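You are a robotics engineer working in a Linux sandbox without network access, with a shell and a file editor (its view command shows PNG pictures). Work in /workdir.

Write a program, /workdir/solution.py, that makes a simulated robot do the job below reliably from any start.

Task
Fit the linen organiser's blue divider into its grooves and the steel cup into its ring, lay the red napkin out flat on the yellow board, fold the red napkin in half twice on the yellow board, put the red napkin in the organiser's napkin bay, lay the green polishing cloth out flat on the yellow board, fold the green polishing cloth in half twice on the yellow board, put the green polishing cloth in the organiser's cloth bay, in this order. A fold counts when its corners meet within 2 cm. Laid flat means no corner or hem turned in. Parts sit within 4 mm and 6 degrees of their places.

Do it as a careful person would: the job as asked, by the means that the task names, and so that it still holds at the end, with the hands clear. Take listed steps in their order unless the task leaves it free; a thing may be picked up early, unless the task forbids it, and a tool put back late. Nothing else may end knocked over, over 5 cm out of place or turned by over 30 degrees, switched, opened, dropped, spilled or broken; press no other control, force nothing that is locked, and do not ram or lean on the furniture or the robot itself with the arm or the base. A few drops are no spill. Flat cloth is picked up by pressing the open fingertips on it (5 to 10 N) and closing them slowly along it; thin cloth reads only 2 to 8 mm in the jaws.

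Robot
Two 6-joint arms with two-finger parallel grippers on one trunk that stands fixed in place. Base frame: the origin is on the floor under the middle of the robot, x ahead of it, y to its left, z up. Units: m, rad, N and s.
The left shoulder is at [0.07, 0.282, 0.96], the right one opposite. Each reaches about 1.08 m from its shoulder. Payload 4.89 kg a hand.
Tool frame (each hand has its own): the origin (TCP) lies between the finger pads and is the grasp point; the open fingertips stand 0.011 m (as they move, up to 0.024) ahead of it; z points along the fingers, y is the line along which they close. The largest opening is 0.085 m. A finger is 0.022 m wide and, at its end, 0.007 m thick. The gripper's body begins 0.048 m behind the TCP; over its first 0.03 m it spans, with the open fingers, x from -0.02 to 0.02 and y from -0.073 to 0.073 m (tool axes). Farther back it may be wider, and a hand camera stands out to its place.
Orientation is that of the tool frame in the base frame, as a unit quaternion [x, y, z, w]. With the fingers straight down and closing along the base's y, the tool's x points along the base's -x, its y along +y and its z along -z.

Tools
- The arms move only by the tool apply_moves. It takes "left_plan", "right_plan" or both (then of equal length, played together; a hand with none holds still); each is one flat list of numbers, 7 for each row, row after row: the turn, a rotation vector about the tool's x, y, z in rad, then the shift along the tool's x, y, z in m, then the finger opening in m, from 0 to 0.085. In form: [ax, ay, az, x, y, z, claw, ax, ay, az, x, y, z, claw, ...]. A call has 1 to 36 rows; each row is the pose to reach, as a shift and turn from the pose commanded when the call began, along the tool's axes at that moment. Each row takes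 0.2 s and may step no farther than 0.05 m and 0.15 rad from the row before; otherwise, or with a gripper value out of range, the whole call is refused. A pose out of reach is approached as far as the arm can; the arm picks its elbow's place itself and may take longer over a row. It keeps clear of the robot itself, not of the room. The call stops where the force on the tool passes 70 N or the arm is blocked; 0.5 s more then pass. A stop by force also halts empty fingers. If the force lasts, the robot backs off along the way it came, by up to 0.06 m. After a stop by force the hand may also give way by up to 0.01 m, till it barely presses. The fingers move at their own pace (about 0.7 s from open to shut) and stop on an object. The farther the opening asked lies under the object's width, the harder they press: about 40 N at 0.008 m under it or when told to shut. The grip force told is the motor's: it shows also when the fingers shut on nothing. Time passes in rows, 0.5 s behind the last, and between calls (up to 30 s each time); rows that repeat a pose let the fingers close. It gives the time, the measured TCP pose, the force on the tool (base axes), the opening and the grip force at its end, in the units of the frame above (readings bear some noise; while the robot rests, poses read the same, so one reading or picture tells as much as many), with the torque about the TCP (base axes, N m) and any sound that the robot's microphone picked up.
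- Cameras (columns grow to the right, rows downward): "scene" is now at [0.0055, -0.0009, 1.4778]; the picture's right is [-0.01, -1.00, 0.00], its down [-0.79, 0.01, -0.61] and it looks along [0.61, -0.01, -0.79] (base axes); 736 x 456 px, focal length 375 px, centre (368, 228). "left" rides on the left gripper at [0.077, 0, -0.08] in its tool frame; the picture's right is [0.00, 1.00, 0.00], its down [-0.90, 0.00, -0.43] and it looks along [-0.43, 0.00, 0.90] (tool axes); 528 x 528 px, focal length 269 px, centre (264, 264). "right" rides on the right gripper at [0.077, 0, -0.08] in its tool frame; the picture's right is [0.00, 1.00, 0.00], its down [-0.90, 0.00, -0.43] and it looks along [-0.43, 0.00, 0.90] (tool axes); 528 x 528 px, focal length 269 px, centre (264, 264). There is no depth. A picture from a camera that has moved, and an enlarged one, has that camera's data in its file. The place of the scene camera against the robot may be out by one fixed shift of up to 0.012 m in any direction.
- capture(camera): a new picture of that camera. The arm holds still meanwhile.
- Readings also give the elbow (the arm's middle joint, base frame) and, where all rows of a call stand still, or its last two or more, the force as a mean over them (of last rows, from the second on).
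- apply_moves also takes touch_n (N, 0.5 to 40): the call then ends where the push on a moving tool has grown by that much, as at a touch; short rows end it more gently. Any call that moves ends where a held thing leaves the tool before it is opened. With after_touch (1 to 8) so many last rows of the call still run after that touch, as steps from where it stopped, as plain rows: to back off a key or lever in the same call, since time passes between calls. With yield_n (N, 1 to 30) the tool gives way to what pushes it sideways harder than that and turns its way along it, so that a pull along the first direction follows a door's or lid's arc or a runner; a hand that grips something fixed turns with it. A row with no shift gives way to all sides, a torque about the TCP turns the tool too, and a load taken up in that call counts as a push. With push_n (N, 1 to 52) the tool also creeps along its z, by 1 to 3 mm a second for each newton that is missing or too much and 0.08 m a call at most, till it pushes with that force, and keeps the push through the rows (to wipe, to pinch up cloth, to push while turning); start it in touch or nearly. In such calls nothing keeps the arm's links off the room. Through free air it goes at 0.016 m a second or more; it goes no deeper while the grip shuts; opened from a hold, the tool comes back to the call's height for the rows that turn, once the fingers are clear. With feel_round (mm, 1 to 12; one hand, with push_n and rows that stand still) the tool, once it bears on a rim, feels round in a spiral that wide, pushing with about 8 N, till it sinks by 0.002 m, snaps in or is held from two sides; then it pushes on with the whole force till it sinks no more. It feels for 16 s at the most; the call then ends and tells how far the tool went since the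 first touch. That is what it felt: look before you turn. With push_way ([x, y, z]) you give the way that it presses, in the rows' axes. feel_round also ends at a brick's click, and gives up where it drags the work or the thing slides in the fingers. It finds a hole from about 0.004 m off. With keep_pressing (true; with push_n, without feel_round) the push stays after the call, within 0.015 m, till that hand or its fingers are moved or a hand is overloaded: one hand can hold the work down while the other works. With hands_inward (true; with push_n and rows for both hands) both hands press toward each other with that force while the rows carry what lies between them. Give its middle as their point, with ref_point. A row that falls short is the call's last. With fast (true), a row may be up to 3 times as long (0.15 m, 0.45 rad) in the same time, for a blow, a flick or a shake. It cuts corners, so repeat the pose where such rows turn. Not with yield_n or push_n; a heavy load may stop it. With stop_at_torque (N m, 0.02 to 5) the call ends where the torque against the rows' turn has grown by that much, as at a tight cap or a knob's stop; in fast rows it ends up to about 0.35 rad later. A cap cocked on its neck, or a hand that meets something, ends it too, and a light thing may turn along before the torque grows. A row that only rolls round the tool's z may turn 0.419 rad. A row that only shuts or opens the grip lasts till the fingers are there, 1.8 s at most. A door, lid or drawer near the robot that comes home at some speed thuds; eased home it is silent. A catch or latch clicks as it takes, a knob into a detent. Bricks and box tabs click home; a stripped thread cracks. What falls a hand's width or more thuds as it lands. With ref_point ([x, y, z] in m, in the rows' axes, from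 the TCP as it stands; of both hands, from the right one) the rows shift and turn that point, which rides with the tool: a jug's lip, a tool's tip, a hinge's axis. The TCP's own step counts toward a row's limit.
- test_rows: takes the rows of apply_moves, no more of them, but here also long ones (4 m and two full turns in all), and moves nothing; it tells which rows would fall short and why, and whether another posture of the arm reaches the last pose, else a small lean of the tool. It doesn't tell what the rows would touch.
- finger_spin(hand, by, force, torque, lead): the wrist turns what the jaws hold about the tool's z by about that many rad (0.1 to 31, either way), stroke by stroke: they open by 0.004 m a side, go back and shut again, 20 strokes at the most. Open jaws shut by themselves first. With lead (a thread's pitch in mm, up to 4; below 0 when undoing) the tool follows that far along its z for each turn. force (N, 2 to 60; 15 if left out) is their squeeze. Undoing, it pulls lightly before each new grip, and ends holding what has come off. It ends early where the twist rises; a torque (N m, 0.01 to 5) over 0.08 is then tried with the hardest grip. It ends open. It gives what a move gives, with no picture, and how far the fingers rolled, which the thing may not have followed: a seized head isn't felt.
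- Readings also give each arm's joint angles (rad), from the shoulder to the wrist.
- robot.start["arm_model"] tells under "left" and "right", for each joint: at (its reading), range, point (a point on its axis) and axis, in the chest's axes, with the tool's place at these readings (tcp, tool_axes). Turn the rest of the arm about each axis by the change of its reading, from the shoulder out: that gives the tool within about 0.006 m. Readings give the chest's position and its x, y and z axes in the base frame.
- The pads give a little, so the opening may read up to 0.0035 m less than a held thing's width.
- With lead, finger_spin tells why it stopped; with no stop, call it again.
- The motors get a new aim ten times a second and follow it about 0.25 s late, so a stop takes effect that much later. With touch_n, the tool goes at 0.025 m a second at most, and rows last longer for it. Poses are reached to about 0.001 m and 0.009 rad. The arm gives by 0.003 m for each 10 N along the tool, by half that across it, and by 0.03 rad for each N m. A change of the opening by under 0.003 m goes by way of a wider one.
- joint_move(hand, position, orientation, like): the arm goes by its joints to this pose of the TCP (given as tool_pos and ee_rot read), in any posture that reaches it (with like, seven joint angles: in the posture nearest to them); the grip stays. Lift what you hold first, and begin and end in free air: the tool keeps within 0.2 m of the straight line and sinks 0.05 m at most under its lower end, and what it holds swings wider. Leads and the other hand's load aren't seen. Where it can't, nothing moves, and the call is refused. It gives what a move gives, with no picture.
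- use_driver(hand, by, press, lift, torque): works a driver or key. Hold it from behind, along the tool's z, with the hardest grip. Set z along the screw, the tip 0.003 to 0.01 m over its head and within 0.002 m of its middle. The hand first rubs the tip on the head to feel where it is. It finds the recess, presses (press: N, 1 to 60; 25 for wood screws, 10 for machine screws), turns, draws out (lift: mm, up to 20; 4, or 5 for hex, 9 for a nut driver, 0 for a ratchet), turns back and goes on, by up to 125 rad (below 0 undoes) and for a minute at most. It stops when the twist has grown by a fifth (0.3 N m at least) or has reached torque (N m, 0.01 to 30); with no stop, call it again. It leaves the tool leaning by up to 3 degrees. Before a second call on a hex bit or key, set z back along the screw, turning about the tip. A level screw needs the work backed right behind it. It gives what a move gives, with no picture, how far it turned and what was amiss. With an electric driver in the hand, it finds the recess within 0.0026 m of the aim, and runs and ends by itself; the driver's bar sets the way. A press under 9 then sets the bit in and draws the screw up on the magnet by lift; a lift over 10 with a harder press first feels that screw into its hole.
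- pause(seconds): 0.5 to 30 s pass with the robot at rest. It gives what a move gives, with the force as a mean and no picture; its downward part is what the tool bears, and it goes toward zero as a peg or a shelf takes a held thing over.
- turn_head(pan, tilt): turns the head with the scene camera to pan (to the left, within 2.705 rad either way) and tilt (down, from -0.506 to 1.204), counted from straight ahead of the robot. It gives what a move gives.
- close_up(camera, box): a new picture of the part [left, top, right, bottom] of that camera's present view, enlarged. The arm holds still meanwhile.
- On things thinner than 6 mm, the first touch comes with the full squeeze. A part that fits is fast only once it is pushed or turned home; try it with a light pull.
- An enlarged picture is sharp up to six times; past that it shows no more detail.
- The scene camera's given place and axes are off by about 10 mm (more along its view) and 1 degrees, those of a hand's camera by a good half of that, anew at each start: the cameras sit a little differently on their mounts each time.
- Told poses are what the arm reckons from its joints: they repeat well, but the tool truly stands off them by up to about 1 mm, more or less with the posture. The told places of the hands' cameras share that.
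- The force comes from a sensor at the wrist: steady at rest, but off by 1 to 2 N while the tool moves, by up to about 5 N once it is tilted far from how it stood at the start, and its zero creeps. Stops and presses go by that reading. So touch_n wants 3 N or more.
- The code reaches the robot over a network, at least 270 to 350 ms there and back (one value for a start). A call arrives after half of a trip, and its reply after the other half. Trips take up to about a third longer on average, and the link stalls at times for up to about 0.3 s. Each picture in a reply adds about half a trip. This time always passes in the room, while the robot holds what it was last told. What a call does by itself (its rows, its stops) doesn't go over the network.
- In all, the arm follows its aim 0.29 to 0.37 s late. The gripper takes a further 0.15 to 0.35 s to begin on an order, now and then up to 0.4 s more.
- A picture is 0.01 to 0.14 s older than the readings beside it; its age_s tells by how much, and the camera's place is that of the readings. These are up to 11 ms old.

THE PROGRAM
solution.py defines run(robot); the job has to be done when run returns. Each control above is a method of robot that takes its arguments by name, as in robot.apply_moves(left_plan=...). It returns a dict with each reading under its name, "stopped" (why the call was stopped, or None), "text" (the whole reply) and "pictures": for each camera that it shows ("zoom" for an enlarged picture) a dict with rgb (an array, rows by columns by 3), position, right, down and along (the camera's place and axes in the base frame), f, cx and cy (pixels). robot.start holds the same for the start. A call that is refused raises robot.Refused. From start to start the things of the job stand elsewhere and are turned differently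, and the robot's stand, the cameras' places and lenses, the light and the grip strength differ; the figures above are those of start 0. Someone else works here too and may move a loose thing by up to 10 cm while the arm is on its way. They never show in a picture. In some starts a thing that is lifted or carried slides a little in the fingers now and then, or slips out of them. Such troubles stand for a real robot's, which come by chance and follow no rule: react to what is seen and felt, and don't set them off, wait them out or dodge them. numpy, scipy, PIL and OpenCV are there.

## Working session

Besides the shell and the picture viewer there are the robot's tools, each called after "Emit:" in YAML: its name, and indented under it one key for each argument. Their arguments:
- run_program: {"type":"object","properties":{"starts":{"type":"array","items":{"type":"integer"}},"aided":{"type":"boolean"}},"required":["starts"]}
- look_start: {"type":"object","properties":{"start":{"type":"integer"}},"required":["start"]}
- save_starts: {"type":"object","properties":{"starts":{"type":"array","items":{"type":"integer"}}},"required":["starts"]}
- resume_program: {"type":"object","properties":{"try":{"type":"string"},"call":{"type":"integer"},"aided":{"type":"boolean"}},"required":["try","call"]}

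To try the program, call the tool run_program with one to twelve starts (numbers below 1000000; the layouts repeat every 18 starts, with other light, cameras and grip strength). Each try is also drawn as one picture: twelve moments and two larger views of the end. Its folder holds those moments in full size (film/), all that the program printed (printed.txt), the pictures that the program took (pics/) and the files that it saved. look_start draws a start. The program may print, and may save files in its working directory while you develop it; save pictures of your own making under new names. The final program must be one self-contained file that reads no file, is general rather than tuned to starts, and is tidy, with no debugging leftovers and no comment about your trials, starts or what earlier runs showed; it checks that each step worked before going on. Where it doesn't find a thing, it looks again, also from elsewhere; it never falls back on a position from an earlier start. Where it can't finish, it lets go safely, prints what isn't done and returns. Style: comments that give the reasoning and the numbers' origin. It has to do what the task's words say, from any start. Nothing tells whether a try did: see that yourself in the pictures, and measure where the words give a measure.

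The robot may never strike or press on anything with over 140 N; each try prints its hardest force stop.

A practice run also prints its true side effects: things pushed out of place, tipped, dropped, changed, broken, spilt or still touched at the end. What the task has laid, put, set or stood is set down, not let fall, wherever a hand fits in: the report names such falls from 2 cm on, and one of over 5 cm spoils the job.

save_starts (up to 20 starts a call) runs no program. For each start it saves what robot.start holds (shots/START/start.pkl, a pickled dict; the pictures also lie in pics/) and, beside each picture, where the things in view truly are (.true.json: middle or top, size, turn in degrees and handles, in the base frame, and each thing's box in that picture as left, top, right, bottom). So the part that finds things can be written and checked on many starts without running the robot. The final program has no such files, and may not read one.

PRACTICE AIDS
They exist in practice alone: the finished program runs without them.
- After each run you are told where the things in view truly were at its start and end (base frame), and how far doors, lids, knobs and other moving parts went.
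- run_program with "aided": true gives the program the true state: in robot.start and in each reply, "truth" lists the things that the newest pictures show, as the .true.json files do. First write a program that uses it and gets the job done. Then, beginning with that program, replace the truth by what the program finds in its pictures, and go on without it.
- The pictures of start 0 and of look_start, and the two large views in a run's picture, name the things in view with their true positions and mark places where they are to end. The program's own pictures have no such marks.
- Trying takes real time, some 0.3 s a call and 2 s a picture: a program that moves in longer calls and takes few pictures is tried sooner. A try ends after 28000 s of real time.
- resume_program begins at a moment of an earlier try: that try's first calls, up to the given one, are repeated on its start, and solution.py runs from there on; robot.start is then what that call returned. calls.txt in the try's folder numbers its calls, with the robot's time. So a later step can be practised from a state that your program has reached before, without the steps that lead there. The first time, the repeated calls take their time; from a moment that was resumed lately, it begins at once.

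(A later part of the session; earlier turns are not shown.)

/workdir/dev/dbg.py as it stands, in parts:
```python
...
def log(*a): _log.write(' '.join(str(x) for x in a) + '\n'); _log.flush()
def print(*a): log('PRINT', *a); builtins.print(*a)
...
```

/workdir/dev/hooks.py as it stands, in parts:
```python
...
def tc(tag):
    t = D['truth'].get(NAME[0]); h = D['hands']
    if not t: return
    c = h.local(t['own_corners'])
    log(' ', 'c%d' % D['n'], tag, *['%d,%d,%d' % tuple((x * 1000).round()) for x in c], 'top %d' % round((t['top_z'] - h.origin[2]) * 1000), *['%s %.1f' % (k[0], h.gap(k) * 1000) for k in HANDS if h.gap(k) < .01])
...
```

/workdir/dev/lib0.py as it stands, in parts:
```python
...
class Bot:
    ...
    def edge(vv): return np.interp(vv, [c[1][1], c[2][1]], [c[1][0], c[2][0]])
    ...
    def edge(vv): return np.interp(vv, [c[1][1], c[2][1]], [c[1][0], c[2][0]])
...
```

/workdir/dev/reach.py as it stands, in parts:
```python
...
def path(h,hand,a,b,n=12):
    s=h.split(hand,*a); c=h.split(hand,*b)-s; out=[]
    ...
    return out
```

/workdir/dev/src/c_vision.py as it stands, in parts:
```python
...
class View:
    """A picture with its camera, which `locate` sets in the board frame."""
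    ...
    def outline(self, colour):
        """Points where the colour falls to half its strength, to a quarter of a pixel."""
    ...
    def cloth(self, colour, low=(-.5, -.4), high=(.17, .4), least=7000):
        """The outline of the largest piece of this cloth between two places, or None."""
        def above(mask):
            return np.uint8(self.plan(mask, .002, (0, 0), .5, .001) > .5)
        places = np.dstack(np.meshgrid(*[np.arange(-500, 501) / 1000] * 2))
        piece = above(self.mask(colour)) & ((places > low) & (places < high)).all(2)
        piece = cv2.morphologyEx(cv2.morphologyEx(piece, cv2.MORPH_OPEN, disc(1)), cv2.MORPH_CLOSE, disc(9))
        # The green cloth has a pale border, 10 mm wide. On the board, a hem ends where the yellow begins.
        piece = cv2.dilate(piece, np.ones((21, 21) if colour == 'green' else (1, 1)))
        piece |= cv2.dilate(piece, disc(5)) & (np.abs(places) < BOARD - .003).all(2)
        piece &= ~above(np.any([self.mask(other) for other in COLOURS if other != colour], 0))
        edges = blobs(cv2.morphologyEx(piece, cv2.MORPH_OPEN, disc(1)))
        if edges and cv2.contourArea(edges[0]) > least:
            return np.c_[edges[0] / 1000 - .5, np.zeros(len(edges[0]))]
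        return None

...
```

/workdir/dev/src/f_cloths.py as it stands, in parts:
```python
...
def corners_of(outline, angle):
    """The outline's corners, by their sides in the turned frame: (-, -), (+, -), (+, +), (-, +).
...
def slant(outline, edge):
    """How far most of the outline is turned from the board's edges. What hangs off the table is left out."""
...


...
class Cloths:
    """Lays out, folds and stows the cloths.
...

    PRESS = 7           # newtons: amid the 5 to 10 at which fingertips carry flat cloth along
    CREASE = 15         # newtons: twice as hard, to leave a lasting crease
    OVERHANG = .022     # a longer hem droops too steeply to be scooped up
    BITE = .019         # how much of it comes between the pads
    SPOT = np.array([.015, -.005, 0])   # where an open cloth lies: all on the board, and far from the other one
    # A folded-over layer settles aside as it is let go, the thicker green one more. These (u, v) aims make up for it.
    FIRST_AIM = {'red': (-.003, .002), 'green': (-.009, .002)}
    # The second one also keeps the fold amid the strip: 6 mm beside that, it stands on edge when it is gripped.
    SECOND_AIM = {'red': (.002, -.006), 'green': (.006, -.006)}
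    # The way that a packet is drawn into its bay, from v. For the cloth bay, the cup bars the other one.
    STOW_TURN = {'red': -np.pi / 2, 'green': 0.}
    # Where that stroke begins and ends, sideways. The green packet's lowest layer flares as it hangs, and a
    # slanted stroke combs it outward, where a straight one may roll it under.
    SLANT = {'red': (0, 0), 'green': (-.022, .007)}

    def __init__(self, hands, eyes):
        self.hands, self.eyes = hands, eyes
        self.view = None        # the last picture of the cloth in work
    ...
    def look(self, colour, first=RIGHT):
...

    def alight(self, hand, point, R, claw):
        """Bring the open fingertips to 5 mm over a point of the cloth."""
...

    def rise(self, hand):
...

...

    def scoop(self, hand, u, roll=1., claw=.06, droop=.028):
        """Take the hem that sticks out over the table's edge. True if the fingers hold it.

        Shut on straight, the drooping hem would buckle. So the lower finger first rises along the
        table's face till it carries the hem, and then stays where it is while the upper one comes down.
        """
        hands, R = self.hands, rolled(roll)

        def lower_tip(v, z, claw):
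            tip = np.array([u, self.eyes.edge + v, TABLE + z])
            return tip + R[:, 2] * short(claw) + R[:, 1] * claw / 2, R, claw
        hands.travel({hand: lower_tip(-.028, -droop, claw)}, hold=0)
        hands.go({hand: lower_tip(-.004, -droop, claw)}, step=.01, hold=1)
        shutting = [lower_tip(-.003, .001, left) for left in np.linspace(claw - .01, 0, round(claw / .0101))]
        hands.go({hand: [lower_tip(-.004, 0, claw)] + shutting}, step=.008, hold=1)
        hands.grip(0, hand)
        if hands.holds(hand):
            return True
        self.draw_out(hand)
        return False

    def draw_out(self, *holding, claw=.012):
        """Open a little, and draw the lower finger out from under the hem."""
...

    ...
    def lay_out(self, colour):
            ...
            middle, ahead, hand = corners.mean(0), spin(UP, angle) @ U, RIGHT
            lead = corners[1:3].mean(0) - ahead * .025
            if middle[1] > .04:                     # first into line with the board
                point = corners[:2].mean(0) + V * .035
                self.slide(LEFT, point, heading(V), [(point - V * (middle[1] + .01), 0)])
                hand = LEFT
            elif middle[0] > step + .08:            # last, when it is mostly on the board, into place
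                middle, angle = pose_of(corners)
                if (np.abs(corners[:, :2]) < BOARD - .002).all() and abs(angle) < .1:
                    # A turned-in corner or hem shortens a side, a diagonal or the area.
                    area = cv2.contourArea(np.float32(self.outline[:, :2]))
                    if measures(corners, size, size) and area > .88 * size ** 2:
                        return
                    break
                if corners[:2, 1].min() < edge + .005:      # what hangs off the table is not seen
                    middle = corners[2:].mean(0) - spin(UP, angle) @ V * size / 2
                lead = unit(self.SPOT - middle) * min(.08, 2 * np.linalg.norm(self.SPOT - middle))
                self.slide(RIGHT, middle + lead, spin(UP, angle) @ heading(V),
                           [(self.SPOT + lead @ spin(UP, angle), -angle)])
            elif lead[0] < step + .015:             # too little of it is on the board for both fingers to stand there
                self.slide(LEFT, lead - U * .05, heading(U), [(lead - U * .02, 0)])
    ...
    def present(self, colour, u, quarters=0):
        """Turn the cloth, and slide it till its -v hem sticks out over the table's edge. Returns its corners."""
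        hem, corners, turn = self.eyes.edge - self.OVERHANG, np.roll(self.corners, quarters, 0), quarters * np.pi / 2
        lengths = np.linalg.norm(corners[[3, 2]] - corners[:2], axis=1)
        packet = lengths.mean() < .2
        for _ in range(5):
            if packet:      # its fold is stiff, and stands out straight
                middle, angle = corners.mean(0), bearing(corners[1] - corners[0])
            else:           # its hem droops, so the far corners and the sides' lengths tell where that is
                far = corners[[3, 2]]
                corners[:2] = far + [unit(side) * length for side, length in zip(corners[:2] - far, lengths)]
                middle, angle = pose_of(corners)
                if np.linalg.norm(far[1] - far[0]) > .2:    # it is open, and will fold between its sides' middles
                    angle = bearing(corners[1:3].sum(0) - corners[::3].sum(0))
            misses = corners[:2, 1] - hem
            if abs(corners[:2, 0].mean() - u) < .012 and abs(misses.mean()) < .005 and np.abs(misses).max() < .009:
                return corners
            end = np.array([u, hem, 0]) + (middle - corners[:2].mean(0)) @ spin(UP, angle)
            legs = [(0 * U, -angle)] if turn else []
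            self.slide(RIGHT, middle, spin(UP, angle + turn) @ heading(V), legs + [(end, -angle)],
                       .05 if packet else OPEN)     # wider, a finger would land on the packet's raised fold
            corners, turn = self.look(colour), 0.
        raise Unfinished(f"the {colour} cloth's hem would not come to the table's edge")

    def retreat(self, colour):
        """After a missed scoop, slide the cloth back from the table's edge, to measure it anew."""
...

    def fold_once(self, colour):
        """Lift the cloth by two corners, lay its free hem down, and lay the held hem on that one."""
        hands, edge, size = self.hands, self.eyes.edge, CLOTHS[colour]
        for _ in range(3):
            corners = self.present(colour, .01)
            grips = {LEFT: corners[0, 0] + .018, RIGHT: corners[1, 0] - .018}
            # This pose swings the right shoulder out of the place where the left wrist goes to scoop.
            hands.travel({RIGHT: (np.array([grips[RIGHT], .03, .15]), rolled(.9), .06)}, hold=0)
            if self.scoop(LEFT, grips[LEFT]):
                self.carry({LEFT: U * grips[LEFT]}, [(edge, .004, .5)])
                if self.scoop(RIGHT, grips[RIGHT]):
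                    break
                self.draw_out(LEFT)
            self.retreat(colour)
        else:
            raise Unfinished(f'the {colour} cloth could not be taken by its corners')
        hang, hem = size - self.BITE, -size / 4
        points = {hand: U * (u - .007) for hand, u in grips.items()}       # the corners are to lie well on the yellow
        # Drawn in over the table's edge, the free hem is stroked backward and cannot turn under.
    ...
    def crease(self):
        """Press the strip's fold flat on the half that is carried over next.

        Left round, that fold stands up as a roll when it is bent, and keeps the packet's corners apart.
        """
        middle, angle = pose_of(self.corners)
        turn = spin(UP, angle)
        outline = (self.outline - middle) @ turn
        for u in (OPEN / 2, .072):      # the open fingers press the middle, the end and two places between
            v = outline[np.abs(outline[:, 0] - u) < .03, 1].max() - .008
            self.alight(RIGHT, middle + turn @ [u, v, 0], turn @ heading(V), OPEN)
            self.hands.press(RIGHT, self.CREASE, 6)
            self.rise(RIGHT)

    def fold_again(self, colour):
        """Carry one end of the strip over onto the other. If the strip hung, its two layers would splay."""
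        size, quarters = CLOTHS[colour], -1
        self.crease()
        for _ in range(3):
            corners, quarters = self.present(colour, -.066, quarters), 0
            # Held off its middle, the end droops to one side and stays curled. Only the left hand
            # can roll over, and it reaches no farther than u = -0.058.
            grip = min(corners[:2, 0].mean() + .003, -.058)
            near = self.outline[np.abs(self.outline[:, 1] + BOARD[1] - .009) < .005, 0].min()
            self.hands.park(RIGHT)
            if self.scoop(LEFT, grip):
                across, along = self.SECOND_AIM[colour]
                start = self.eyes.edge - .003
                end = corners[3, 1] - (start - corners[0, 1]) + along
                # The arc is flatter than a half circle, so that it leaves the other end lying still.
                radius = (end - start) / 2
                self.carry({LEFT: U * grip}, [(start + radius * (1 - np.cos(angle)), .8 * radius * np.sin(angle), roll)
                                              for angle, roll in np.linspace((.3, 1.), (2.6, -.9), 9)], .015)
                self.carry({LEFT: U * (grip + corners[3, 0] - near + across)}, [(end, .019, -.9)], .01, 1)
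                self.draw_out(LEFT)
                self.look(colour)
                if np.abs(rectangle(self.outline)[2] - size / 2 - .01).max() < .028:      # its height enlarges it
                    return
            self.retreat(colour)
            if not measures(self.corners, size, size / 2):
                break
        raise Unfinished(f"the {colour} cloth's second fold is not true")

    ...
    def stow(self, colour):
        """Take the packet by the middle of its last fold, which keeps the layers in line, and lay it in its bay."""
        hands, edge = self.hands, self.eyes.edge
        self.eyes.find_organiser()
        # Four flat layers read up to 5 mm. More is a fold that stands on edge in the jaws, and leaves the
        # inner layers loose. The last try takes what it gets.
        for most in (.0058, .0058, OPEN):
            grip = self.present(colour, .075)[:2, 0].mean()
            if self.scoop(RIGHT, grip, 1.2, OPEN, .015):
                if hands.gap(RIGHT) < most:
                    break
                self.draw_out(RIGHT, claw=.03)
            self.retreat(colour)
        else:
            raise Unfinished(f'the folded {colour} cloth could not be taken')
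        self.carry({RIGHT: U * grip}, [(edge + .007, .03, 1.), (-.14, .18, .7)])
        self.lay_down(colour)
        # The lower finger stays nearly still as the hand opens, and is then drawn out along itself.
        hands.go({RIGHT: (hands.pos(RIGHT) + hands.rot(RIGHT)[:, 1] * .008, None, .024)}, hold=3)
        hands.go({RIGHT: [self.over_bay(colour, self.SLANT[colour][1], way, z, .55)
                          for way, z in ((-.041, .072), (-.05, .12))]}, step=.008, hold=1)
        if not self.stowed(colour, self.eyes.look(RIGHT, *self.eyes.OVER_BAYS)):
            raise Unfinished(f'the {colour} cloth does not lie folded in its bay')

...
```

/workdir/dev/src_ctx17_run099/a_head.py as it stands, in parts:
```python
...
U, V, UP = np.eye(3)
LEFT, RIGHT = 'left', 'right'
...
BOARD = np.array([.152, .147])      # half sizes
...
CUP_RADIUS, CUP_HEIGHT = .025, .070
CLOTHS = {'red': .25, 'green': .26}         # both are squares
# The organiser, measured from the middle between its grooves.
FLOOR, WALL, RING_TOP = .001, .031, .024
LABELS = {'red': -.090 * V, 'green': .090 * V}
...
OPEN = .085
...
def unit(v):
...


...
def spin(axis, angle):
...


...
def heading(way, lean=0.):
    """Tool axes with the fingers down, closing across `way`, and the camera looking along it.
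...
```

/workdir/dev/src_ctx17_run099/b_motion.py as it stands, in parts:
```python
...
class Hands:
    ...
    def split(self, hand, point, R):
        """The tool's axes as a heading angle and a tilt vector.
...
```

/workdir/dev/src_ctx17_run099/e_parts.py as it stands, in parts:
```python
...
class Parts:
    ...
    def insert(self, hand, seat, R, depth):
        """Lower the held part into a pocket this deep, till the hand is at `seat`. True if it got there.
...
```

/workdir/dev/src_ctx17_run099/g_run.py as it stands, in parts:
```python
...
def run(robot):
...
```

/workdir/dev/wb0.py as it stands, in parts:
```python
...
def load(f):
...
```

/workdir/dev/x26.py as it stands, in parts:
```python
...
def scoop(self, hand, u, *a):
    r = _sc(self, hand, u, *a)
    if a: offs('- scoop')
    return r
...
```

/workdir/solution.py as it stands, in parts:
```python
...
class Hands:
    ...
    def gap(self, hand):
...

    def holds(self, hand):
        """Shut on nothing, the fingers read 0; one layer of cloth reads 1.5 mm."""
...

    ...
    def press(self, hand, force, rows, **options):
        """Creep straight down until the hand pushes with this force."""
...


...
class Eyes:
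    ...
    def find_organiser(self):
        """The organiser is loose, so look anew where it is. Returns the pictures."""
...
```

View /workdir/sheets/b.png

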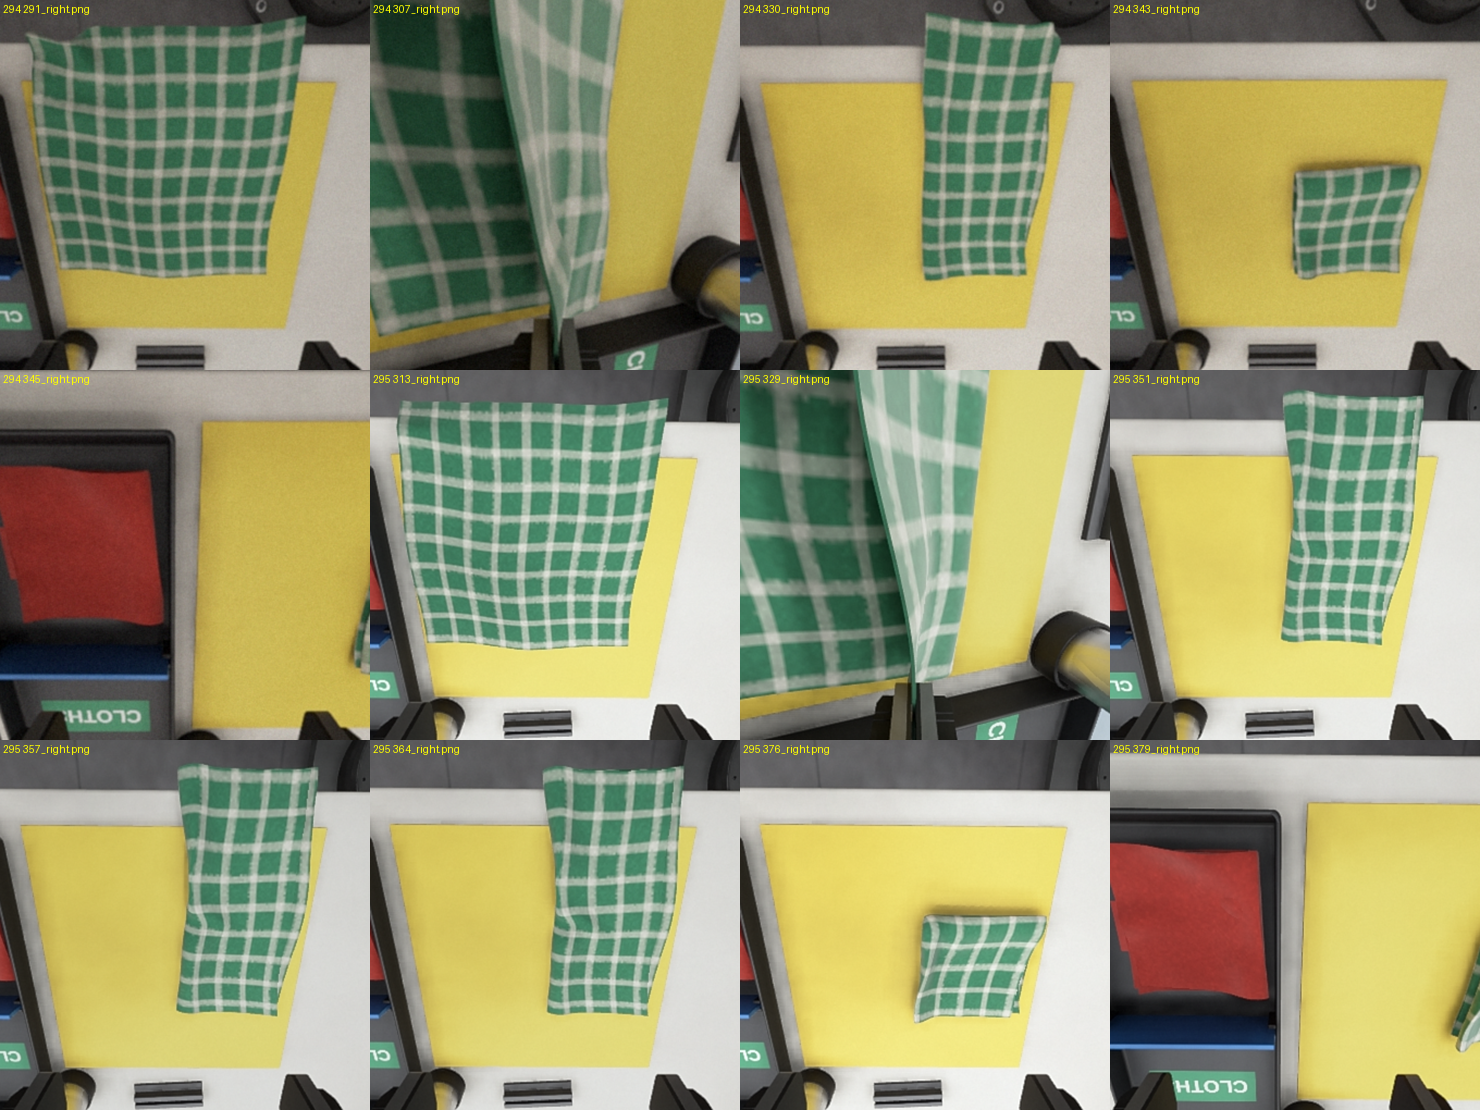

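```bash
cd /workdir; cat > dev/near.py <<'E'
import sys,glob,re,pickle,numpy as np,cv2,importlib.util,subprocess
from multiprocessing import Pool
subprocess.run('cat /workdir/dev/src/[a-x]_*.py > /tmp/plain.py',shell=True); sys.path.insert(0,'/tmp'); import plain as S
def view(f):
    d,truth,o,a=pickle.load(open(f,'rb')); v=S.View.__new__(S.View); v.__dict__.update(d); return v,truth,o,a
def job(d):
    out=[]; L=open(d+'/log.txt',errors='ignore').read().split('\n')
    vs=sorted(int(f[-7:-4]) for f in glob.glob(d+'/v???.pkl'))
    for col,name in (('red','red napkin'),('green','green polishing cloth')):
        c1=[l.split() for l in L if l.startswith('RES %s f1'%col[:3])]; c2=[l.split() for l in L if l.startswith('RES %s f2'%col[:3])]
        if not c2: continue
        n1,n2=int(c1[0][3][1:]),int(c2[0][3][1:])
        ks=[k for k in vs if n1<=k<=n2]
        r=dict(d=d[-12:],col=col,n=len(ks)-2)
        for tag,k in (('f1',ks[0]),('pre',ks[-2]),('f2',ks[-1])):
            v,t,o,a=view(d+'/v%03d.pkl'%k); r[tag]=v.cloth(col); r[tag+'c']=(np.array(t[name]['own_corners'])-o)@a
        r['edge']=pickle.load(open('/workdir/dev/state/%d.pkl'%int(d.split('start')[1]),'rb'))[5]
        out.append(r)
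    return out
if __name__=='__main__':
    ds=[d for r in sys.argv[1:] for d in sorted(glob.glob(f'/workdir/runs/{int(r):03d}_*'))]
    with Pool(2) as p: R=sum(p.map(job,ds),[])
    pickle.dump(R,open('/tmp/near.pkl','wb')); print(len(R))
E
time python3 dev/near.py 90 91 92 96 100; cat > dev/near2.py <<'E'
import pickle,numpy as np,sys
sys.path.insert(0,'/tmp'); import plain as S
R=pickle.load(open('/tmp/near.pkl','rb'))
for col in ('red','green'):
    print(col)
    for r in R:
        if r['col']!=col or r['d'][:3] not in('096','100'): continue
        o,c,f=r['pre']*1000,r['prec']*1000,r['f2c']*1000
        k=S.corners_of(r['pre'],S.slant(r['pre'],r['edge']))*1000
        prof=lambda v,s:(s*o[np.abs(o[:,1]-v)<3,0]).min(initial=999)*s
        near=o[np.abs(o[:,1]+138)<5,0].min()
        print(r['d'][:3],r['d'][-3:],r['n'],'true c1,c2 %4.0f %4.0f'%(c[1,0],c[2,0]),'| open edge',*['%4.0f'%prof(v,1) for v in (-186,-172,-155,-138,-110,-70,-20,30)],'| far %4.0f true %4.0f %4.0f'%(k[3,0],c[0,0],c[3,0]),'| fold edge',*['%3.0f'%prof(v,-1) for v in (-186,-170,-138,-70,30)],'| shift %3.0f moved %3.0f result %3.0f'%(k[3,0]-near,f[1:3,0].mean()-c[1:3,0].mean(),f[1:3,0].mean()-f[::3,0].mean()))
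E
python3 dev/near2.py
```

```text
118
red
096 250 1 true c1,c2 -122 -121 | open edge -121 -119 -120 -123 -127 -130 -126 -124 | far -127 true -125 -122 | fold edge   2   1  -1  -2  -1 | shift  -4 moved  -1 result   2
096 251 1 true c1,c2 -122 -121 | open edge -119 -119 -121 -123 -127 -131 -128 -126 | far -132 true -131 -126 | fold edge   0   0  -2  -3  -3 | shift  -8 moved  -6 result   1
096 252 1 true c1,c2 -120 -120 | open edge -119 -118 -121 -122 -125 -127 -122 -119 | far -124 true -122 -118 | fold edge   2   1  -3  -1   2 | shift  -1 moved   3 result   3
096 253 1 true c1,c2 -119 -120 | open edge -119 -118 -119 -122 -127 -130 -126 -126 | far -132 true -130 -125 | fold edge   3   2  -1  -4  -5 | shift -10 moved  -8 result   1
096 254 1 true c1,c2 -121 -121 | open edge -118 -119 -119 -122 -125 -128 -124 -121 | far -121 true -120 -120 | fold edge   2   1  -1  -1   1 | shift   1 moved   4 result   4
096 255 1 true c1,c2 -120 -118 | open edge -118 -116 -118 -121 -126 -130 -127 -126 | far -131 true -131 -128 | fold edge   4   1   0  -3  -4 | shift  -9 moved  -7 result   4
096 256 1 true c1,c2 -126 -126 | open edge -124 -123 -124 -126 -130 -133 -129 -126 | far -132 true -130 -124 | fold edge  -2  -3  -5  -5  -4 | shift  -5 moved  -2 result  -1
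096 257 1 true c1,c2 -121 -121 | open edge -120 -118 -119 -122 -126 -128 -125 -123 | far -128 true -127 -123 | fold edge   2   0  -1  -2   0 | shift  -6 moved  -3 result   2
096 258 1 true c1,c2 -126 -126 | open edge -123 -122 -123 -125 -129 -131 -127 -124 | far -127 true -127 -124 | fold edge  -2  -3  -5  -5  -2 | shift  -2 moved   2 result   2
096 259 1 true c1,c2 -122 -121 | open edge -121 -120 -122 -125 -130 -134 -130 -128 | far -132 true -131 -128 | fold edge   1  -1  -4  -6  -6 | shift  -6 moved  -3 result   5
096 260 1 true c1,c2 -125 -123 | open edge -123 -122 -122 -124 -128 -130 -126 -124 | far -129 true -127 -123 | fold edge  -1  -2  -4  -3  -1 | shift  -4 moved  -1 result   1
096 261 1 true c1,c2 -122 -120 | open edge -119 -119 -121 -123 -128 -131 -128 -127 | far -133 true -132 -127 | fold edge   2   1  -1  -4  -5 | shift  -9 moved  -6 result   3
100 253 1 true c1,c2 -125 -125 | open edge -123 -123 -123 -125 -129 -132 -128 -126 | far -131 true -129 -125 | fold edge  -2  -3  -6  -6  -5 | shift  -5 moved  -1 result   2
100 254 1 true c1,c2 -127 -126 | open edge -126 -124 -123 -126 -129 -133 -130 -127 | far -131 true -129 -126 | fold edge  -4  -4  -5  -6  -5 | shift  -5 moved  -4 result  -1
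100 255 2 true c1,c2 -124 -128 | open edge -126 -128 -131 -135 -141 -146 -141 -136 | far -137 true -136 -135 | fold edge  -4  -7 -14 -19 -12 | shift  -1 moved   3 result  14
100 258 1 true c1,c2 -125 -121 | open edge -122 -120 -122 -125 -128 -131 -127 -125 | far -129 true -128 -125 | fold edge  -1  -3  -4  -3  -3 | shift  -4 moved  -1 result   3
100 260 1 true c1,c2 -123 -123 | open edge -121 -121 -121 -124 -127 -131 -126 -123 | far -128 true -127 -123 | fold edge   0  -1  -3  -3  -2 | shift  -4 moved  -0 result   2
100 290 1 true c1,c2 -121 -120 | open edge -119 -118 -119 -121 -126 -129 -126 -123 | far -128 true -126 -123 | fold edge   3   2   0  -2  -1 | shift  -7 moved  -5 result  -0
100 294 1 true c1,c2 -122 -122 | open edge -121 -120 -120 -123 -127 -131 -128 -126 | far -131 true -129 -125 | fold edge   0  -1  -3  -4  -4 | shift  -8 moved  -4 result   2
100 295 1 true c1,c2 -126 -122 | open edge -124 -123 -125 -127 -130 -132 -127 -124 | far -125 true -125 -123 | fold edge  -4  -5  -7  -5  -1 | shift   2 moved   6 result   6
100 296 1 true c1,c2 -120 -120 | open edge -118 -118 -120 -122 -127 -130 -128 -127 | far -130 true -128 -126 | fold edge   3   2   0  -3  -3 | shift  -7 moved  -3 result   5
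100 297 1 true c1,c2 -122 -121 | open edge -121 -119 -119 -123 -127 -130 -126 -125 | far -127 true -127 -126 | fold edge   1  -1  -3  -3  -3 | shift  -4 moved  -1 result   5
100 298 1 true c1,c2 -119 -120 | open edge -116 -117 -118 -121 -125 -129 -125 -124 | far -125 true -124 -125 | fold edge   5   3   1  -1  -1 | shift  -4 moved  -0 result   5
100 300 1 true c1,c2 -127 -125 | open edge -125 -122 -122 -125 -129 -132 -129 -127 | far -131 true -131 -127 | fold edge  -2  -3  -4  -5  -5 | shift  -6 moved  -2 result   1
green
096 250 1 true c1,c2 -122 -123 | open edge -133 -133 -132 -125 -129 -133 -129 -126 | far -130 true -128 -126 | fold edge  12  12  -2  -4  -3 | shift  -5 moved   1 result   7
096 251 1 true c1,c2 -126 -126 | open edge -135 -135 -134 -125 -128 -133 -130 -128 | far -132 true -132 -128 | fold edge  13  13   0  -4  -2 | shift  -7 moved  -0 result   4
096 252 1 true c1,c2 -121 -124 | open edge -134 -134 -134 -126 -130 -133 -131 -129 | far -133 true -132 -129 | fold edge  13  13  -1  -4  -4 | shift  -7 moved  -0 result   9
096 253 1 true c1,c2 -125 -128 | open edge -138 -138 -138 -129 -133 -137 -134 -130 | far -135 true -133 -129 | fold edge   8   8  -5  -8  -5 | shift  -6 moved   1 result   7
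096 254 1 true c1,c2 -121 -124 | open edge -133 -133 -132 -124 -128 -132 -129 -127 | far -134 true -132 -127 | fold edge  14  14   1  -3  -2 | shift -10 moved  -3 result   4
096 255 1 true c1,c2 -129 -129 | open edge -138 -138 -136 -127 -129 -133 -129 -125 | far -129 true -129 -125 | fold edge  10  10  -3  -4  -1 | shift  -2 moved   6 result   4
096 256 1 true c1,c2 -118 -125 | open edge -135 -135 -131 -126 -129 -133 -129 -126 | far -134 true -132 -125 | fold edge  14  14  -2  -4  -2 | shift  -8 moved  -2 result   5
096 257 1 true c1,c2 -120 -123 | open edge -132 -132 -130 -123 -127 -131 -128 -125 | far -130 true -130 -126 | fold edge  16  16   2  -3  -2 | shift  -7 moved  -1 result   7
096 258 1 true c1,c2 -131 -133 | open edge -141 -141 -140 -131 -134 -137 -133 -129 | far -135 true -134 -128 | fold edge   6   6  -7  -8  -4 | shift  -4 moved   4 result   2
096 259 1 true c1,c2 -123 -125 | open edge -134 -134 -134 -125 -129 -133 -129 -126 | far -131 true -130 -127 | fold edge  13  13   0  -3  -1 | shift  -6 moved   1 result   6
096 260 1 true c1,c2 -135 -130 | open edge -143 -143 -141 -130 -133 -136 -132 -132 | far -139 true -137 -128 | fold edge  -1   1  -7  -7  -5 | shift  -9 moved  -5 result  -5
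096 261 1 true c1,c2 -129 -124 | open edge -137 -137 -136 -126 -131 -136 -134 -133 | far -137 true -137 -134 | fold edge   9   9  -2  -8  -9 | shift -11 moved  -4 result   5
100 253 1 true c1,c2 -132 -128 | open edge -141 -141 -141 -129 -133 -136 -135 -132 | far -131 true -130 -132 | fold edge   3   3  -4  -8  -6 | shift  -1 moved   5 result   8
100 254 1 true c1,c2 -127 -128 | open edge -138 -138 -138 -128 -131 -137 -134 -131 | far -138 true -136 -130 | fold edge   7   7  -4  -8  -6 | shift  -9 moved  -3 result   3
100 255 1 true c1,c2 -126 -127 | open edge -136 -136 -135 -126 -131 -134 -130 -128 | far -133 true -134 -129 | fold edge  12  12  -3  -5  -3 | shift  -7 moved   1 result   6
100 258 1 true c1,c2 -117 -121 | open edge -131 -131 -131 -122 -127 -131 -129 -127 | far -133 true -132 -127 | fold edge  18  18   3  -2  -2 | shift -11 moved  -3 result   8
100 260 1 true c1,c2 -134 -130 | open edge -143 -143 -142 -132 -136 -140 -137 -135 | far -137 true -136 -135 | fold edge   1   1  -7 -10  -9 | shift  -5 moved   1 result   6
100 290 1 true c1,c2 -128 -132 | open edge -140 -140 -138 -132 -135 -139 -136 -132 | far -133 true -134 -134 | fold edge  -3  -2 -10 -12  -9 | shift  -1 moved  -0 result   4
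100 294 1 true c1,c2 -124 -129 | open edge -141 -141 -139 -129 -133 -137 -133 -131 | far -139 true -139 -131 | fold edge   1   1  -6  -9  -8 | shift -10 moved  -1 result   7
100 295 3 true c1,c2 -122 -131 | open edge -142 -142 -136 -135 -139 -144 -140 -135 | far -136 true -136 -133 | fold edge   8   8  -8 -16  -9 | shift  -1 moved   6 result  15
100 296 1 true c1,c2 -130 -126 | open edge -139 -139 -137 -128 -133 -137 -135 -133 | far -136 true -136 -134 | fold edge   7   7  -4 -10  -9 | shift  -8 moved  -1 result   6
100 297 1 true c1,c2 -124 -127 | open edge -136 -136 -135 -127 -131 -134 -131 -128 | far -134 true -133 -128 | fold edge  11  11  -2  -5  -3 | shift  -7 moved  -0 result   6
100 298 1 true c1,c2 -123 -124 | open edge -134 -133 -132 -123 -127 -130 -128 -125 | far -126 true -126 -126 | fold edge  14  14   2  -2   0 | shift  -3 moved   4 result   7
100 300 1 true c1,c2 -122 -125 | open edge -133 -133 -131 -123 -126 -131 -127 -124 | far -130 true -129 -124 | fold edge  16  16   2  -2   1 | shift  -7 moved  -0 result   4
real	0m36.009s
user	0m50.341s
sys	0m6.201s
```

```bash
cd /workdir; cat > dev/near3.py <<'E'
import pickle,numpy as np,sys
sys.path.insert(0,'/tmp'); import plain as S
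R=pickle.load(open('/tmp/near.pkl','rb'))
np.set_printoptions(precision=1,suppress=True,linewidth=200)
for col in ('red','green'):
    E=[];N=[]
    for r in R:
        if r['col']!=col: continue
        o,c,f=r['pre']*1000,r['prec']*1000,r['f2c']*1000; e=r['edge']*1000
        k=S.corners_of(r['pre'],S.slant(r['pre'],r['edge']))*1000
        t=c[1:3,0].mean()
        est=[o[np.abs(o[:,1]+138)<5,0].min(),o[np.abs(o[:,1]-e-5)<4,0].min(),o[np.abs(o[:,1]-e+6)<4,0].min(initial=0),k[0,0]]
        E.append(t-np.array(est))
        if r['n']>1: print(col,r['d'],'slides',r['n'],E[-1],'result',(f[1:3].mean(0)-f[::3].mean(0)),'spread %.0f'%np.linalg.norm(f[:,None]-f,axis=2).max())
    E=np.array(E); print(col,len(E),'mean',E.mean(0),'sd',E.std(0),'min',E.min(0),'max',E.max(0))
# along
for col in ('red','green'):
    A=[]
    for r in R:
        if r['col']!=col or r['n']>1: continue
        c,f=r['prec']*1000,r['f2c']*1000
        k=S.corners_of(r['pre'],S.slant(r['pre'],r['edge']))*1000
        k1=np.roll(S.corners_of(r['f1'],S.slant(r['f1'],r['edge'])),-1,0)*1000
        ln=np.linalg.norm(k1[[3,2]]-k1[:2],axis=1); far=k[[3,2]]
        est=far+[S.unit(s)*l for s,l in zip(k[:2]-far,ln)]
        aim=-6 if r['d'][:3]=='100' else -2
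        A.append([f[1,1]-f[0,1]-aim,f[1:3,1].mean()-f[::3,1].mean()-aim,est[0,1],est[1,1],k[0,1],k[1,1],k[3,1],k[2,1],ln[0],ln[1],r['edge']*1000,c[1:3,1].mean(),c[::3,1].mean(),est[0,1]-est[1,1]])
    A=np.array(A); print(col,'mean',A.mean(0)); print('sd',A.std(0)); print('corr',np.corrcoef(A.T)[1]*10); print('max miss diff',np.sort(np.abs(A[:,-1]))[-8:])
    X=np.c_[A[:,2]-A[:,3],A[:,6]-A[:,7],A[:,8]-A[:,9],A[:,2]-A[:,10],np.ones(len(A))]; b=np.linalg.lstsq(X,A[:,1],rcond=None)[0]; print('fit',b*10,(A[:,1]-X@b).std())
E
python3 dev/near3.py
```

```text
red 100_start255 slides 2 [10.   2.   2.  -3.1] result [13.8  0.4  2.5] spread 16
red 59 mean [ 3.2 -1.1 -0.7 -2. ] sd [2.1 1.4 1.3 1.3] min [-1.1 -3.1 -3.6 -4.6] max [10.   3.5  2.5  0.8]
green 100_start295 slides 3 [ 8.7 15.7 15.7 17.7] result [14.8  5.   1.5] spread 22
green 59 mean [ 1.  10.3 10.3  9.4] sd [1.9 1.5 1.4 2.2] min [-2.4  8.   8.   1.2] max [ 8.7 15.7 15.7 17.7]
red mean [   4.9    4.9 -196.7 -200.6 -193.1 -193.5   53.8   56.9  250.7  257.6 -176.6 -192.4   52.6    3.9]
sd [3.6 3.7 1.3 2.2 1.  1.8 1.5 1.9 1.4 1.4 0.5 1.2 1.5 2.9]
corr [ 9.7 10.   4.6 -1.7 -0.4 -1.4  1.5 -1.3 -2.9  0.7  0.6  0.  -0.7  3.4]
max miss diff [ 6.1  6.1  7.   8.   9.  10.  10.  12. ]
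fit [ 62.4 -60.6  61.5   9.2 226.2] 3.358796872910612
green mean [   5.9    6.  -196.6 -200.5 -202.1 -203.7   63.6   68.   260.3  269.  -176.6 -194.4   63.1    3.9]
sd [3.7 3.6 1.6 2.  5.1 6.2 2.9 1.9 2.5 2.  0.5 2.  2.2 2.9]
corr [ 8.7 10.   2.4 -1.6  0.6  0.7  3.1 -2.1  2.1 -0.4  2.6 -0.4  1.3  2.5]
max miss diff [ 7.8  7.9  8.   8.1  8.7  9.   9.2 13.7]
fit [-35.9  44.4 -36.8  -0.4  67.8] 3.049914317442178
```

```bash
cd /workdir; cat > dev/f1gap.py <<'E'
import sys,glob,re
n=0
for r in sys.argv[1:]:
  for d in sorted(glob.glob(f'/workdir/runs/{int(r):03d}_*')):
    L=open(d+'/log.txt',errors='ignore').read().split('\n'); on=False
    for l in L:
        w=l.split()
        if re.match(r'RES (red|gre) flat',l): on=True; out=[d[-12:],w[1],'flat',w[4],'t'+w[-1]]; gaps=[]; top=int(w[-1]); side=int(w[4])
        elif on and re.match(r'RES (red|gre) f1',l): on=False; out+=['gaps',gaps,'f1',*w[6:8]]
        elif on and len(w)>6 and w[1]=='scoop': gaps.append(w[-1] if w[-2] in 'lr' else '>10')
        elif re.match(r'RES (red|gre) f2',l): out+=['f2',w[4]]
        elif re.match(r'RES (red|gre) bay',l):
            n+=1
            if top>=9 or len(gaps)!=2 or any(g=='>10' or float(g)>2.6 for g in gaps): print(*out,'bay',w[4])
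print(n)
E
python3 dev/f1gap.py 84 85 86 87 88 90 91 92 96 100 2>&1 | tail -50
```

```text
084_start173 gre flat 255 t8 gaps ['2.4', '2.7'] f1 1,-6 -4,-1 f2 14 bay 27
084_start191 gre flat 257 t3 gaps ['2.8', '2.4'] f1 -1,-4 -6,-7 f2 18 bay 53
084_start199 gre flat 252 t10 gaps ['2.4', '2.0'] f1 3,-8 -2,2 f2 16 bay 25
085_start184 gre flat 255 t9 gaps ['2.3', '2.1'] f1 1,-7 -2,4 f2 11 bay 22
085_start185 gre flat 255 t8 gaps ['2.4', '2.7'] f1 -5,1 -8,-3 f2 10 bay 14
085_start186 red flat 246 t9 gaps ['1.6', '1.6'] f1 1,-1 -1,5 f2 13 bay 12
085_start191 gre flat 258 t4 gaps ['2.4', '3.2'] f1 -4,-1 -6,-3 f2 12 bay 19
090_start188 gre flat 256 t9 gaps ['2.2', '1.9'] f1 -4,-1 -6,-2 f2 10 bay 10
090_start202 gre flat 253 t9 gaps ['2.1', '2.1'] f1 1,-4 -4,3 f2 11 bay 7
090_start208 gre flat 252 t9 gaps ['2.0', '2.0'] f1 -4,1 -8,-1 f2 10 bay 11
090_start217 gre flat 255 t9 gaps ['2.1', '2.1'] f1 1,-4 -1,4 f2 13 bay 18
091_start221 red flat 244 t10 gaps ['2.1', '1.5'] f1 -4,1 -1,1 f2 16 bay 16
091_start224 gre flat 255 t9 gaps ['2.4', '1.9'] f1 -1,-1 -4,1 f2 11 bay 16
091_start225 gre flat 256 t4 gaps ['2.9', '2.4'] f1 -5,1 -8,-2 f2 11 bay 9
091_start227 gre flat 252 t10 gaps ['2.0', '2.0'] f1 -1,-4 -5,-5 f2 9 bay 13
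092_start222 red flat 244 t12 gaps ['1.5', '1.5'] f1 -1,-1 0,3 f2 12 bay 13
092_start223 red flat 243 t9 gaps ['1.7', '2.1'] f1 -1,3 -1,-1 f2 9 bay 12
092_start223 gre flat 249 t13 gaps ['2.1', '2.3'] f1 -2,-2 -7,-4 f2 9 bay 16
092_start230 gre flat 252 t9 gaps ['1.9', '2.9'] f1 1,-3 -2,2 f2 10 bay 17
092_start234 gre flat 255 t9 gaps ['1.9', '1.9'] f1 -1,-6 -5,-1 f2 8 bay 10
096_start253 gre flat 255 t9 gaps ['1.6', '2.0'] f1 0,-4 -5,2 f2 15 bay 9
096_start260 gre flat 247 t13 gaps ['2.0', '2.3'] f1 -1,-10 -8,-9 f2 16 bay 13
100_start290 gre flat 250 t13 gaps ['2.7', '2.3'] f1 -6,0 -10,6 f2 12 bay 10
100_start294 gre flat 249 t10 gaps ['2.0', '9.4'] f1 2,-8 -11,2 f2 24 bay 21
161
```

```bash
cd /workdir/dev; cp -r src src_ctx17_run100; python3 - <<'E'
def sub(f,a,b):
    s=open(f).read(); assert s.count(a)==1,(f,a,s.count(a)); open(f,'w').write(s.replace(a,b))
F='src/f_cloths.py'
sub(F,"""    # The second one also keeps the fold amid the strip: 6 mm beside that, it stands on edge when it is gripped.
    SECOND_AIM = {'red': (.002, -.006), 'green': (.006, -.006)}
""","""    SECOND_AIM = .004, -.006    # a top layer that is 6 mm too long would make the fold stand on edge in the jaws
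""")
sub(F,"""    def scoop(self, hand, u, roll=1., claw=.06, droop=.028):
        \"\"\"Take the hem that sticks out over the table's edge. True if the fingers hold it.
""","""    def pat(self, point, angle, claw):
        \"\"\"Press the fingertips hard on the cloth, side by side along u as turned by this angle.\"\"\"
        self.alight(RIGHT, point, spin(UP, angle) @ heading(V), claw)
        self.hands.press(RIGHT, self.CREASE, 6)
        self.rise(RIGHT)

    def scoop(self, hand, u, most=OPEN, roll=1., claw=.06, droop=.028):
        \"\"\"Take the hem that sticks out over the table's edge. True if it is held, and thinner than `most`.
""")
sub(F,"""        if hands.holds(hand):
            return True
        self.draw_out(hand)
        return False
""","""        if hands.holds(hand) and hands.gap(hand) < most:
            return True
        self.draw_out(hand, claw=.03)
        return False
""")
sub(F,"""                if (np.abs(corners[:, :2]) < BOARD - .002).all() and abs(angle) < .1:
                    # A turned-in""","""                if (np.abs(corners[:, :2]) < BOARD - .002).all() and abs(angle) < .1:
                    if colour == 'green':           # its dart has left a ridge, 40 mm from a corner that is to be held
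                        self.pat(corners[1] + spin(UP, angle) @ [-.018, .04, 0], angle, .012)
                        corners = self.look(colour)
                    # A turned-in""")
sub(F,"""        packet = lengths.mean() < .2
""","""        packet = lengths.mean() < .2
        strip = not packet and np.linalg.norm(corners[3] - corners[2]) < .2
""")
sub(F,"""                if np.linalg.norm(far[1] - far[0]) > .2:    # it is open, and will fold between its sides' middles
""","""                if not strip:       # it is open, and will fold between its sides' middles
""")
sub(F,"""            if abs(corners[:2, 0].mean() - u) < .012 and abs(misses.mean()) < .005 and np.abs(misses).max() < .009:
                return corners
""","""            straight = strip or np.abs(misses).max() < .009     # turned at the table's edge, a strip would bow
            if straight and abs(corners[:2, 0].mean() - u) < .012 and abs(misses.mean()) < .005:
                return corners
""")
sub(F,"""        for _ in range(3):
            corners = self.present(colour, .01)
""","""        # One layer reads up to 3 mm; more is a buckled hem. The last try takes what it gets.
        for most in (.005, .005, OPEN):
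            corners = self.present(colour, .01)
""")
sub(F,"if self.scoop(LEFT, grips[LEFT]):","if self.scoop(LEFT, grips[LEFT], most):")
sub(F,"if self.scoop(RIGHT, grips[RIGHT]):","if self.scoop(RIGHT, grips[RIGHT], most):")
sub(F,"""            self.alight(RIGHT, middle + turn @ [u, v, 0], turn @ heading(V), OPEN)
            self.hands.press(RIGHT, self.CREASE, 6)
            self.rise(RIGHT)
""","""            self.pat(middle + turn @ [u, v, 0], angle, OPEN)
""")
sub(F,"""            near = self.outline[np.abs(self.outline[:, 1] + BOARD[1] - .009) < .005, 0].min()
""","""            # The open side at the table's edge, before it droops. No yellow trims the outline's border there.
            near = self.outline[np.abs(self.outline[:, 1] - self.eyes.edge) < .008, 0].min() + BORDERS[colour]
""")
sub(F,"across, along = self.SECOND_AIM[colour]","across, along = self.SECOND_AIM")
sub(F,"""            if self.scoop(RIGHT, grip, 1.2, OPEN, .015):
                if hands.gap(RIGHT) < most:
                    break
                self.draw_out(RIGHT, claw=.03)
            self.retreat(colour)
""","""            if self.scoop(RIGHT, grip, most, 1.2, OPEN, .015):
                break
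            self.retreat(colour)
""")
sub(F,"        # inner layers loose. The last try takes what it gets.\n","        # inner layers loose.\n")
sub(F,"        hands, edge = self.hands, self.eyes.edge\n        self.eyes.find_organiser()","        hands, edge = self.hands, self.eyes.edge\n        self.eyes.find_organiser()")
sub('src/a_head.py',"""CLOTHS = {'red': .25, 'green': .26}         # both are squares
""","""CLOTHS = {'red': .25, 'green': .26}         # both are squares
BORDERS = {'red': 0., 'green': .010}        # how far a pale stripe may lie outside a cloth's colour
""")
sub('src/c_vision.py',"""        # The green cloth has a pale border, 10 mm wide. On the board, a hem ends where the yellow begins.
        piece = cv2.dilate(piece, np.ones((21, 21) if colour == 'green' else (1, 1)))
""","""        # Add the pale border. On the board, a hem then ends where the yellow begins.
        piece = cv2.dilate(piece, np.ones((2 * round(BORDERS[colour] * 1000) + 1,) * 2))
""")
E
cat > x33.py <<'E'
_pat = Cloths.pat
def pat(self, p, a, claw):
    if claw < .02: tc('prepat')
    _pat(self, p, a, claw)
    if claw < .02: tc('postpat')
Cloths.pat = pat
E
sed -i 's/    if a: offs/    if len(a) > 1: offs/' x26.py
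./mk.sh; awk 'length>120' ../solution.py; python3 -m pyflakes ../solution.py 2>/dev/null; diff src_ctx17_run100/f_cloths.py src/f_cloths.py | head -120; ./mk.sh dbg.py hooks.py t3.py x26.py x27.py x33.py
```

```text
ok
57,58c57
<     # The second one also keeps the fold amid the strip: 6 mm beside that, it stands on edge when it is gripped.
<     SECOND_AIM = {'red': (.002, -.006), 'green': (.006, -.006)}
---
>     SECOND_AIM = .004, -.006    # a top layer that is 6 mm too long would make the fold stand on edge in the jaws
114,115c113,120
<     def scoop(self, hand, u, roll=1., claw=.06, droop=.028):
<         """Take the hem that sticks out over the table's edge. True if the fingers hold it.
---
>     def pat(self, point, angle, claw):
>         """Press the fingertips hard on the cloth, side by side along u as turned by this angle."""
>         self.alight(RIGHT, point, spin(UP, angle) @ heading(V), claw)
>         self.hands.press(RIGHT, self.CREASE, 6)
>         self.rise(RIGHT)
> 
>     def scoop(self, hand, u, most=OPEN, roll=1., claw=.06, droop=.028):
>         """Take the hem that sticks out over the table's edge. True if it is held, and thinner than `most`.
130c135
<         if hands.holds(hand):
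---
>         if hands.holds(hand) and hands.gap(hand) < most:
132c137
<         self.draw_out(hand)
---
>         self.draw_out(hand, claw=.03)
256a262,264
>                     if colour == 'green':           # its dart has left a ridge, 40 mm from a corner that is to be held
>                         self.pat(corners[1] + spin(UP, angle) @ [-.018, .04, 0], angle, .012)
>                         corners = self.look(colour)
279a288
>         strip = not packet and np.linalg.norm(corners[3] - corners[2]) < .2
287c296
<                 if np.linalg.norm(far[1] - far[0]) > .2:    # it is open, and will fold between its sides' middles
---
>                 if not strip:       # it is open, and will fold between its sides' middles
290c299,300
<             if abs(corners[:2, 0].mean() - u) < .012 and abs(misses.mean()) < .005 and np.abs(misses).max() < .009:
---
>             straight = strip or np.abs(misses).max() < .009     # turned at the table's edge, a strip would bow
>             if straight and abs(corners[:2, 0].mean() - u) < .012 and abs(misses.mean()) < .005:
308c318,319
<         for _ in range(3):
---
>         # One layer reads up to 3 mm; more is a buckled hem. The last try takes what it gets.
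>         for most in (.005, .005, OPEN):
313c324
<             if self.scoop(LEFT, grips[LEFT]):
---
>             if self.scoop(LEFT, grips[LEFT], most):
315c326
<                 if self.scoop(RIGHT, grips[RIGHT]):
---
>                 if self.scoop(RIGHT, grips[RIGHT], most):
354,356c365
<             self.alight(RIGHT, middle + turn @ [u, v, 0], turn @ heading(V), OPEN)
<             self.hands.press(RIGHT, self.CREASE, 6)
<             self.rise(RIGHT)
---
>             self.pat(middle + turn @ [u, v, 0], angle, OPEN)
367c376,377
<             near = self.outline[np.abs(self.outline[:, 1] + BOARD[1] - .009) < .005, 0].min()
---
>             # The open side at the table's edge, before it droops. No yellow trims the outline's border there.
>             near = self.outline[np.abs(self.outline[:, 1] - self.eyes.edge) < .008, 0].min() + BORDERS[colour]
370c380
<                 across, along = self.SECOND_AIM[colour]
---
>                 across, along = self.SECOND_AIM
415c425
<         # inner layers loose. The last try takes what it gets.
---
>         # inner layers loose.
418,421c428,429
<             if self.scoop(RIGHT, grip, 1.2, OPEN, .015):
<                 if hands.gap(RIGHT) < most:
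<                     break
<                 self.draw_out(RIGHT, claw=.03)
---
>             if self.scoop(RIGHT, grip, most, 1.2, OPEN, .015):
>                 break
ok
```

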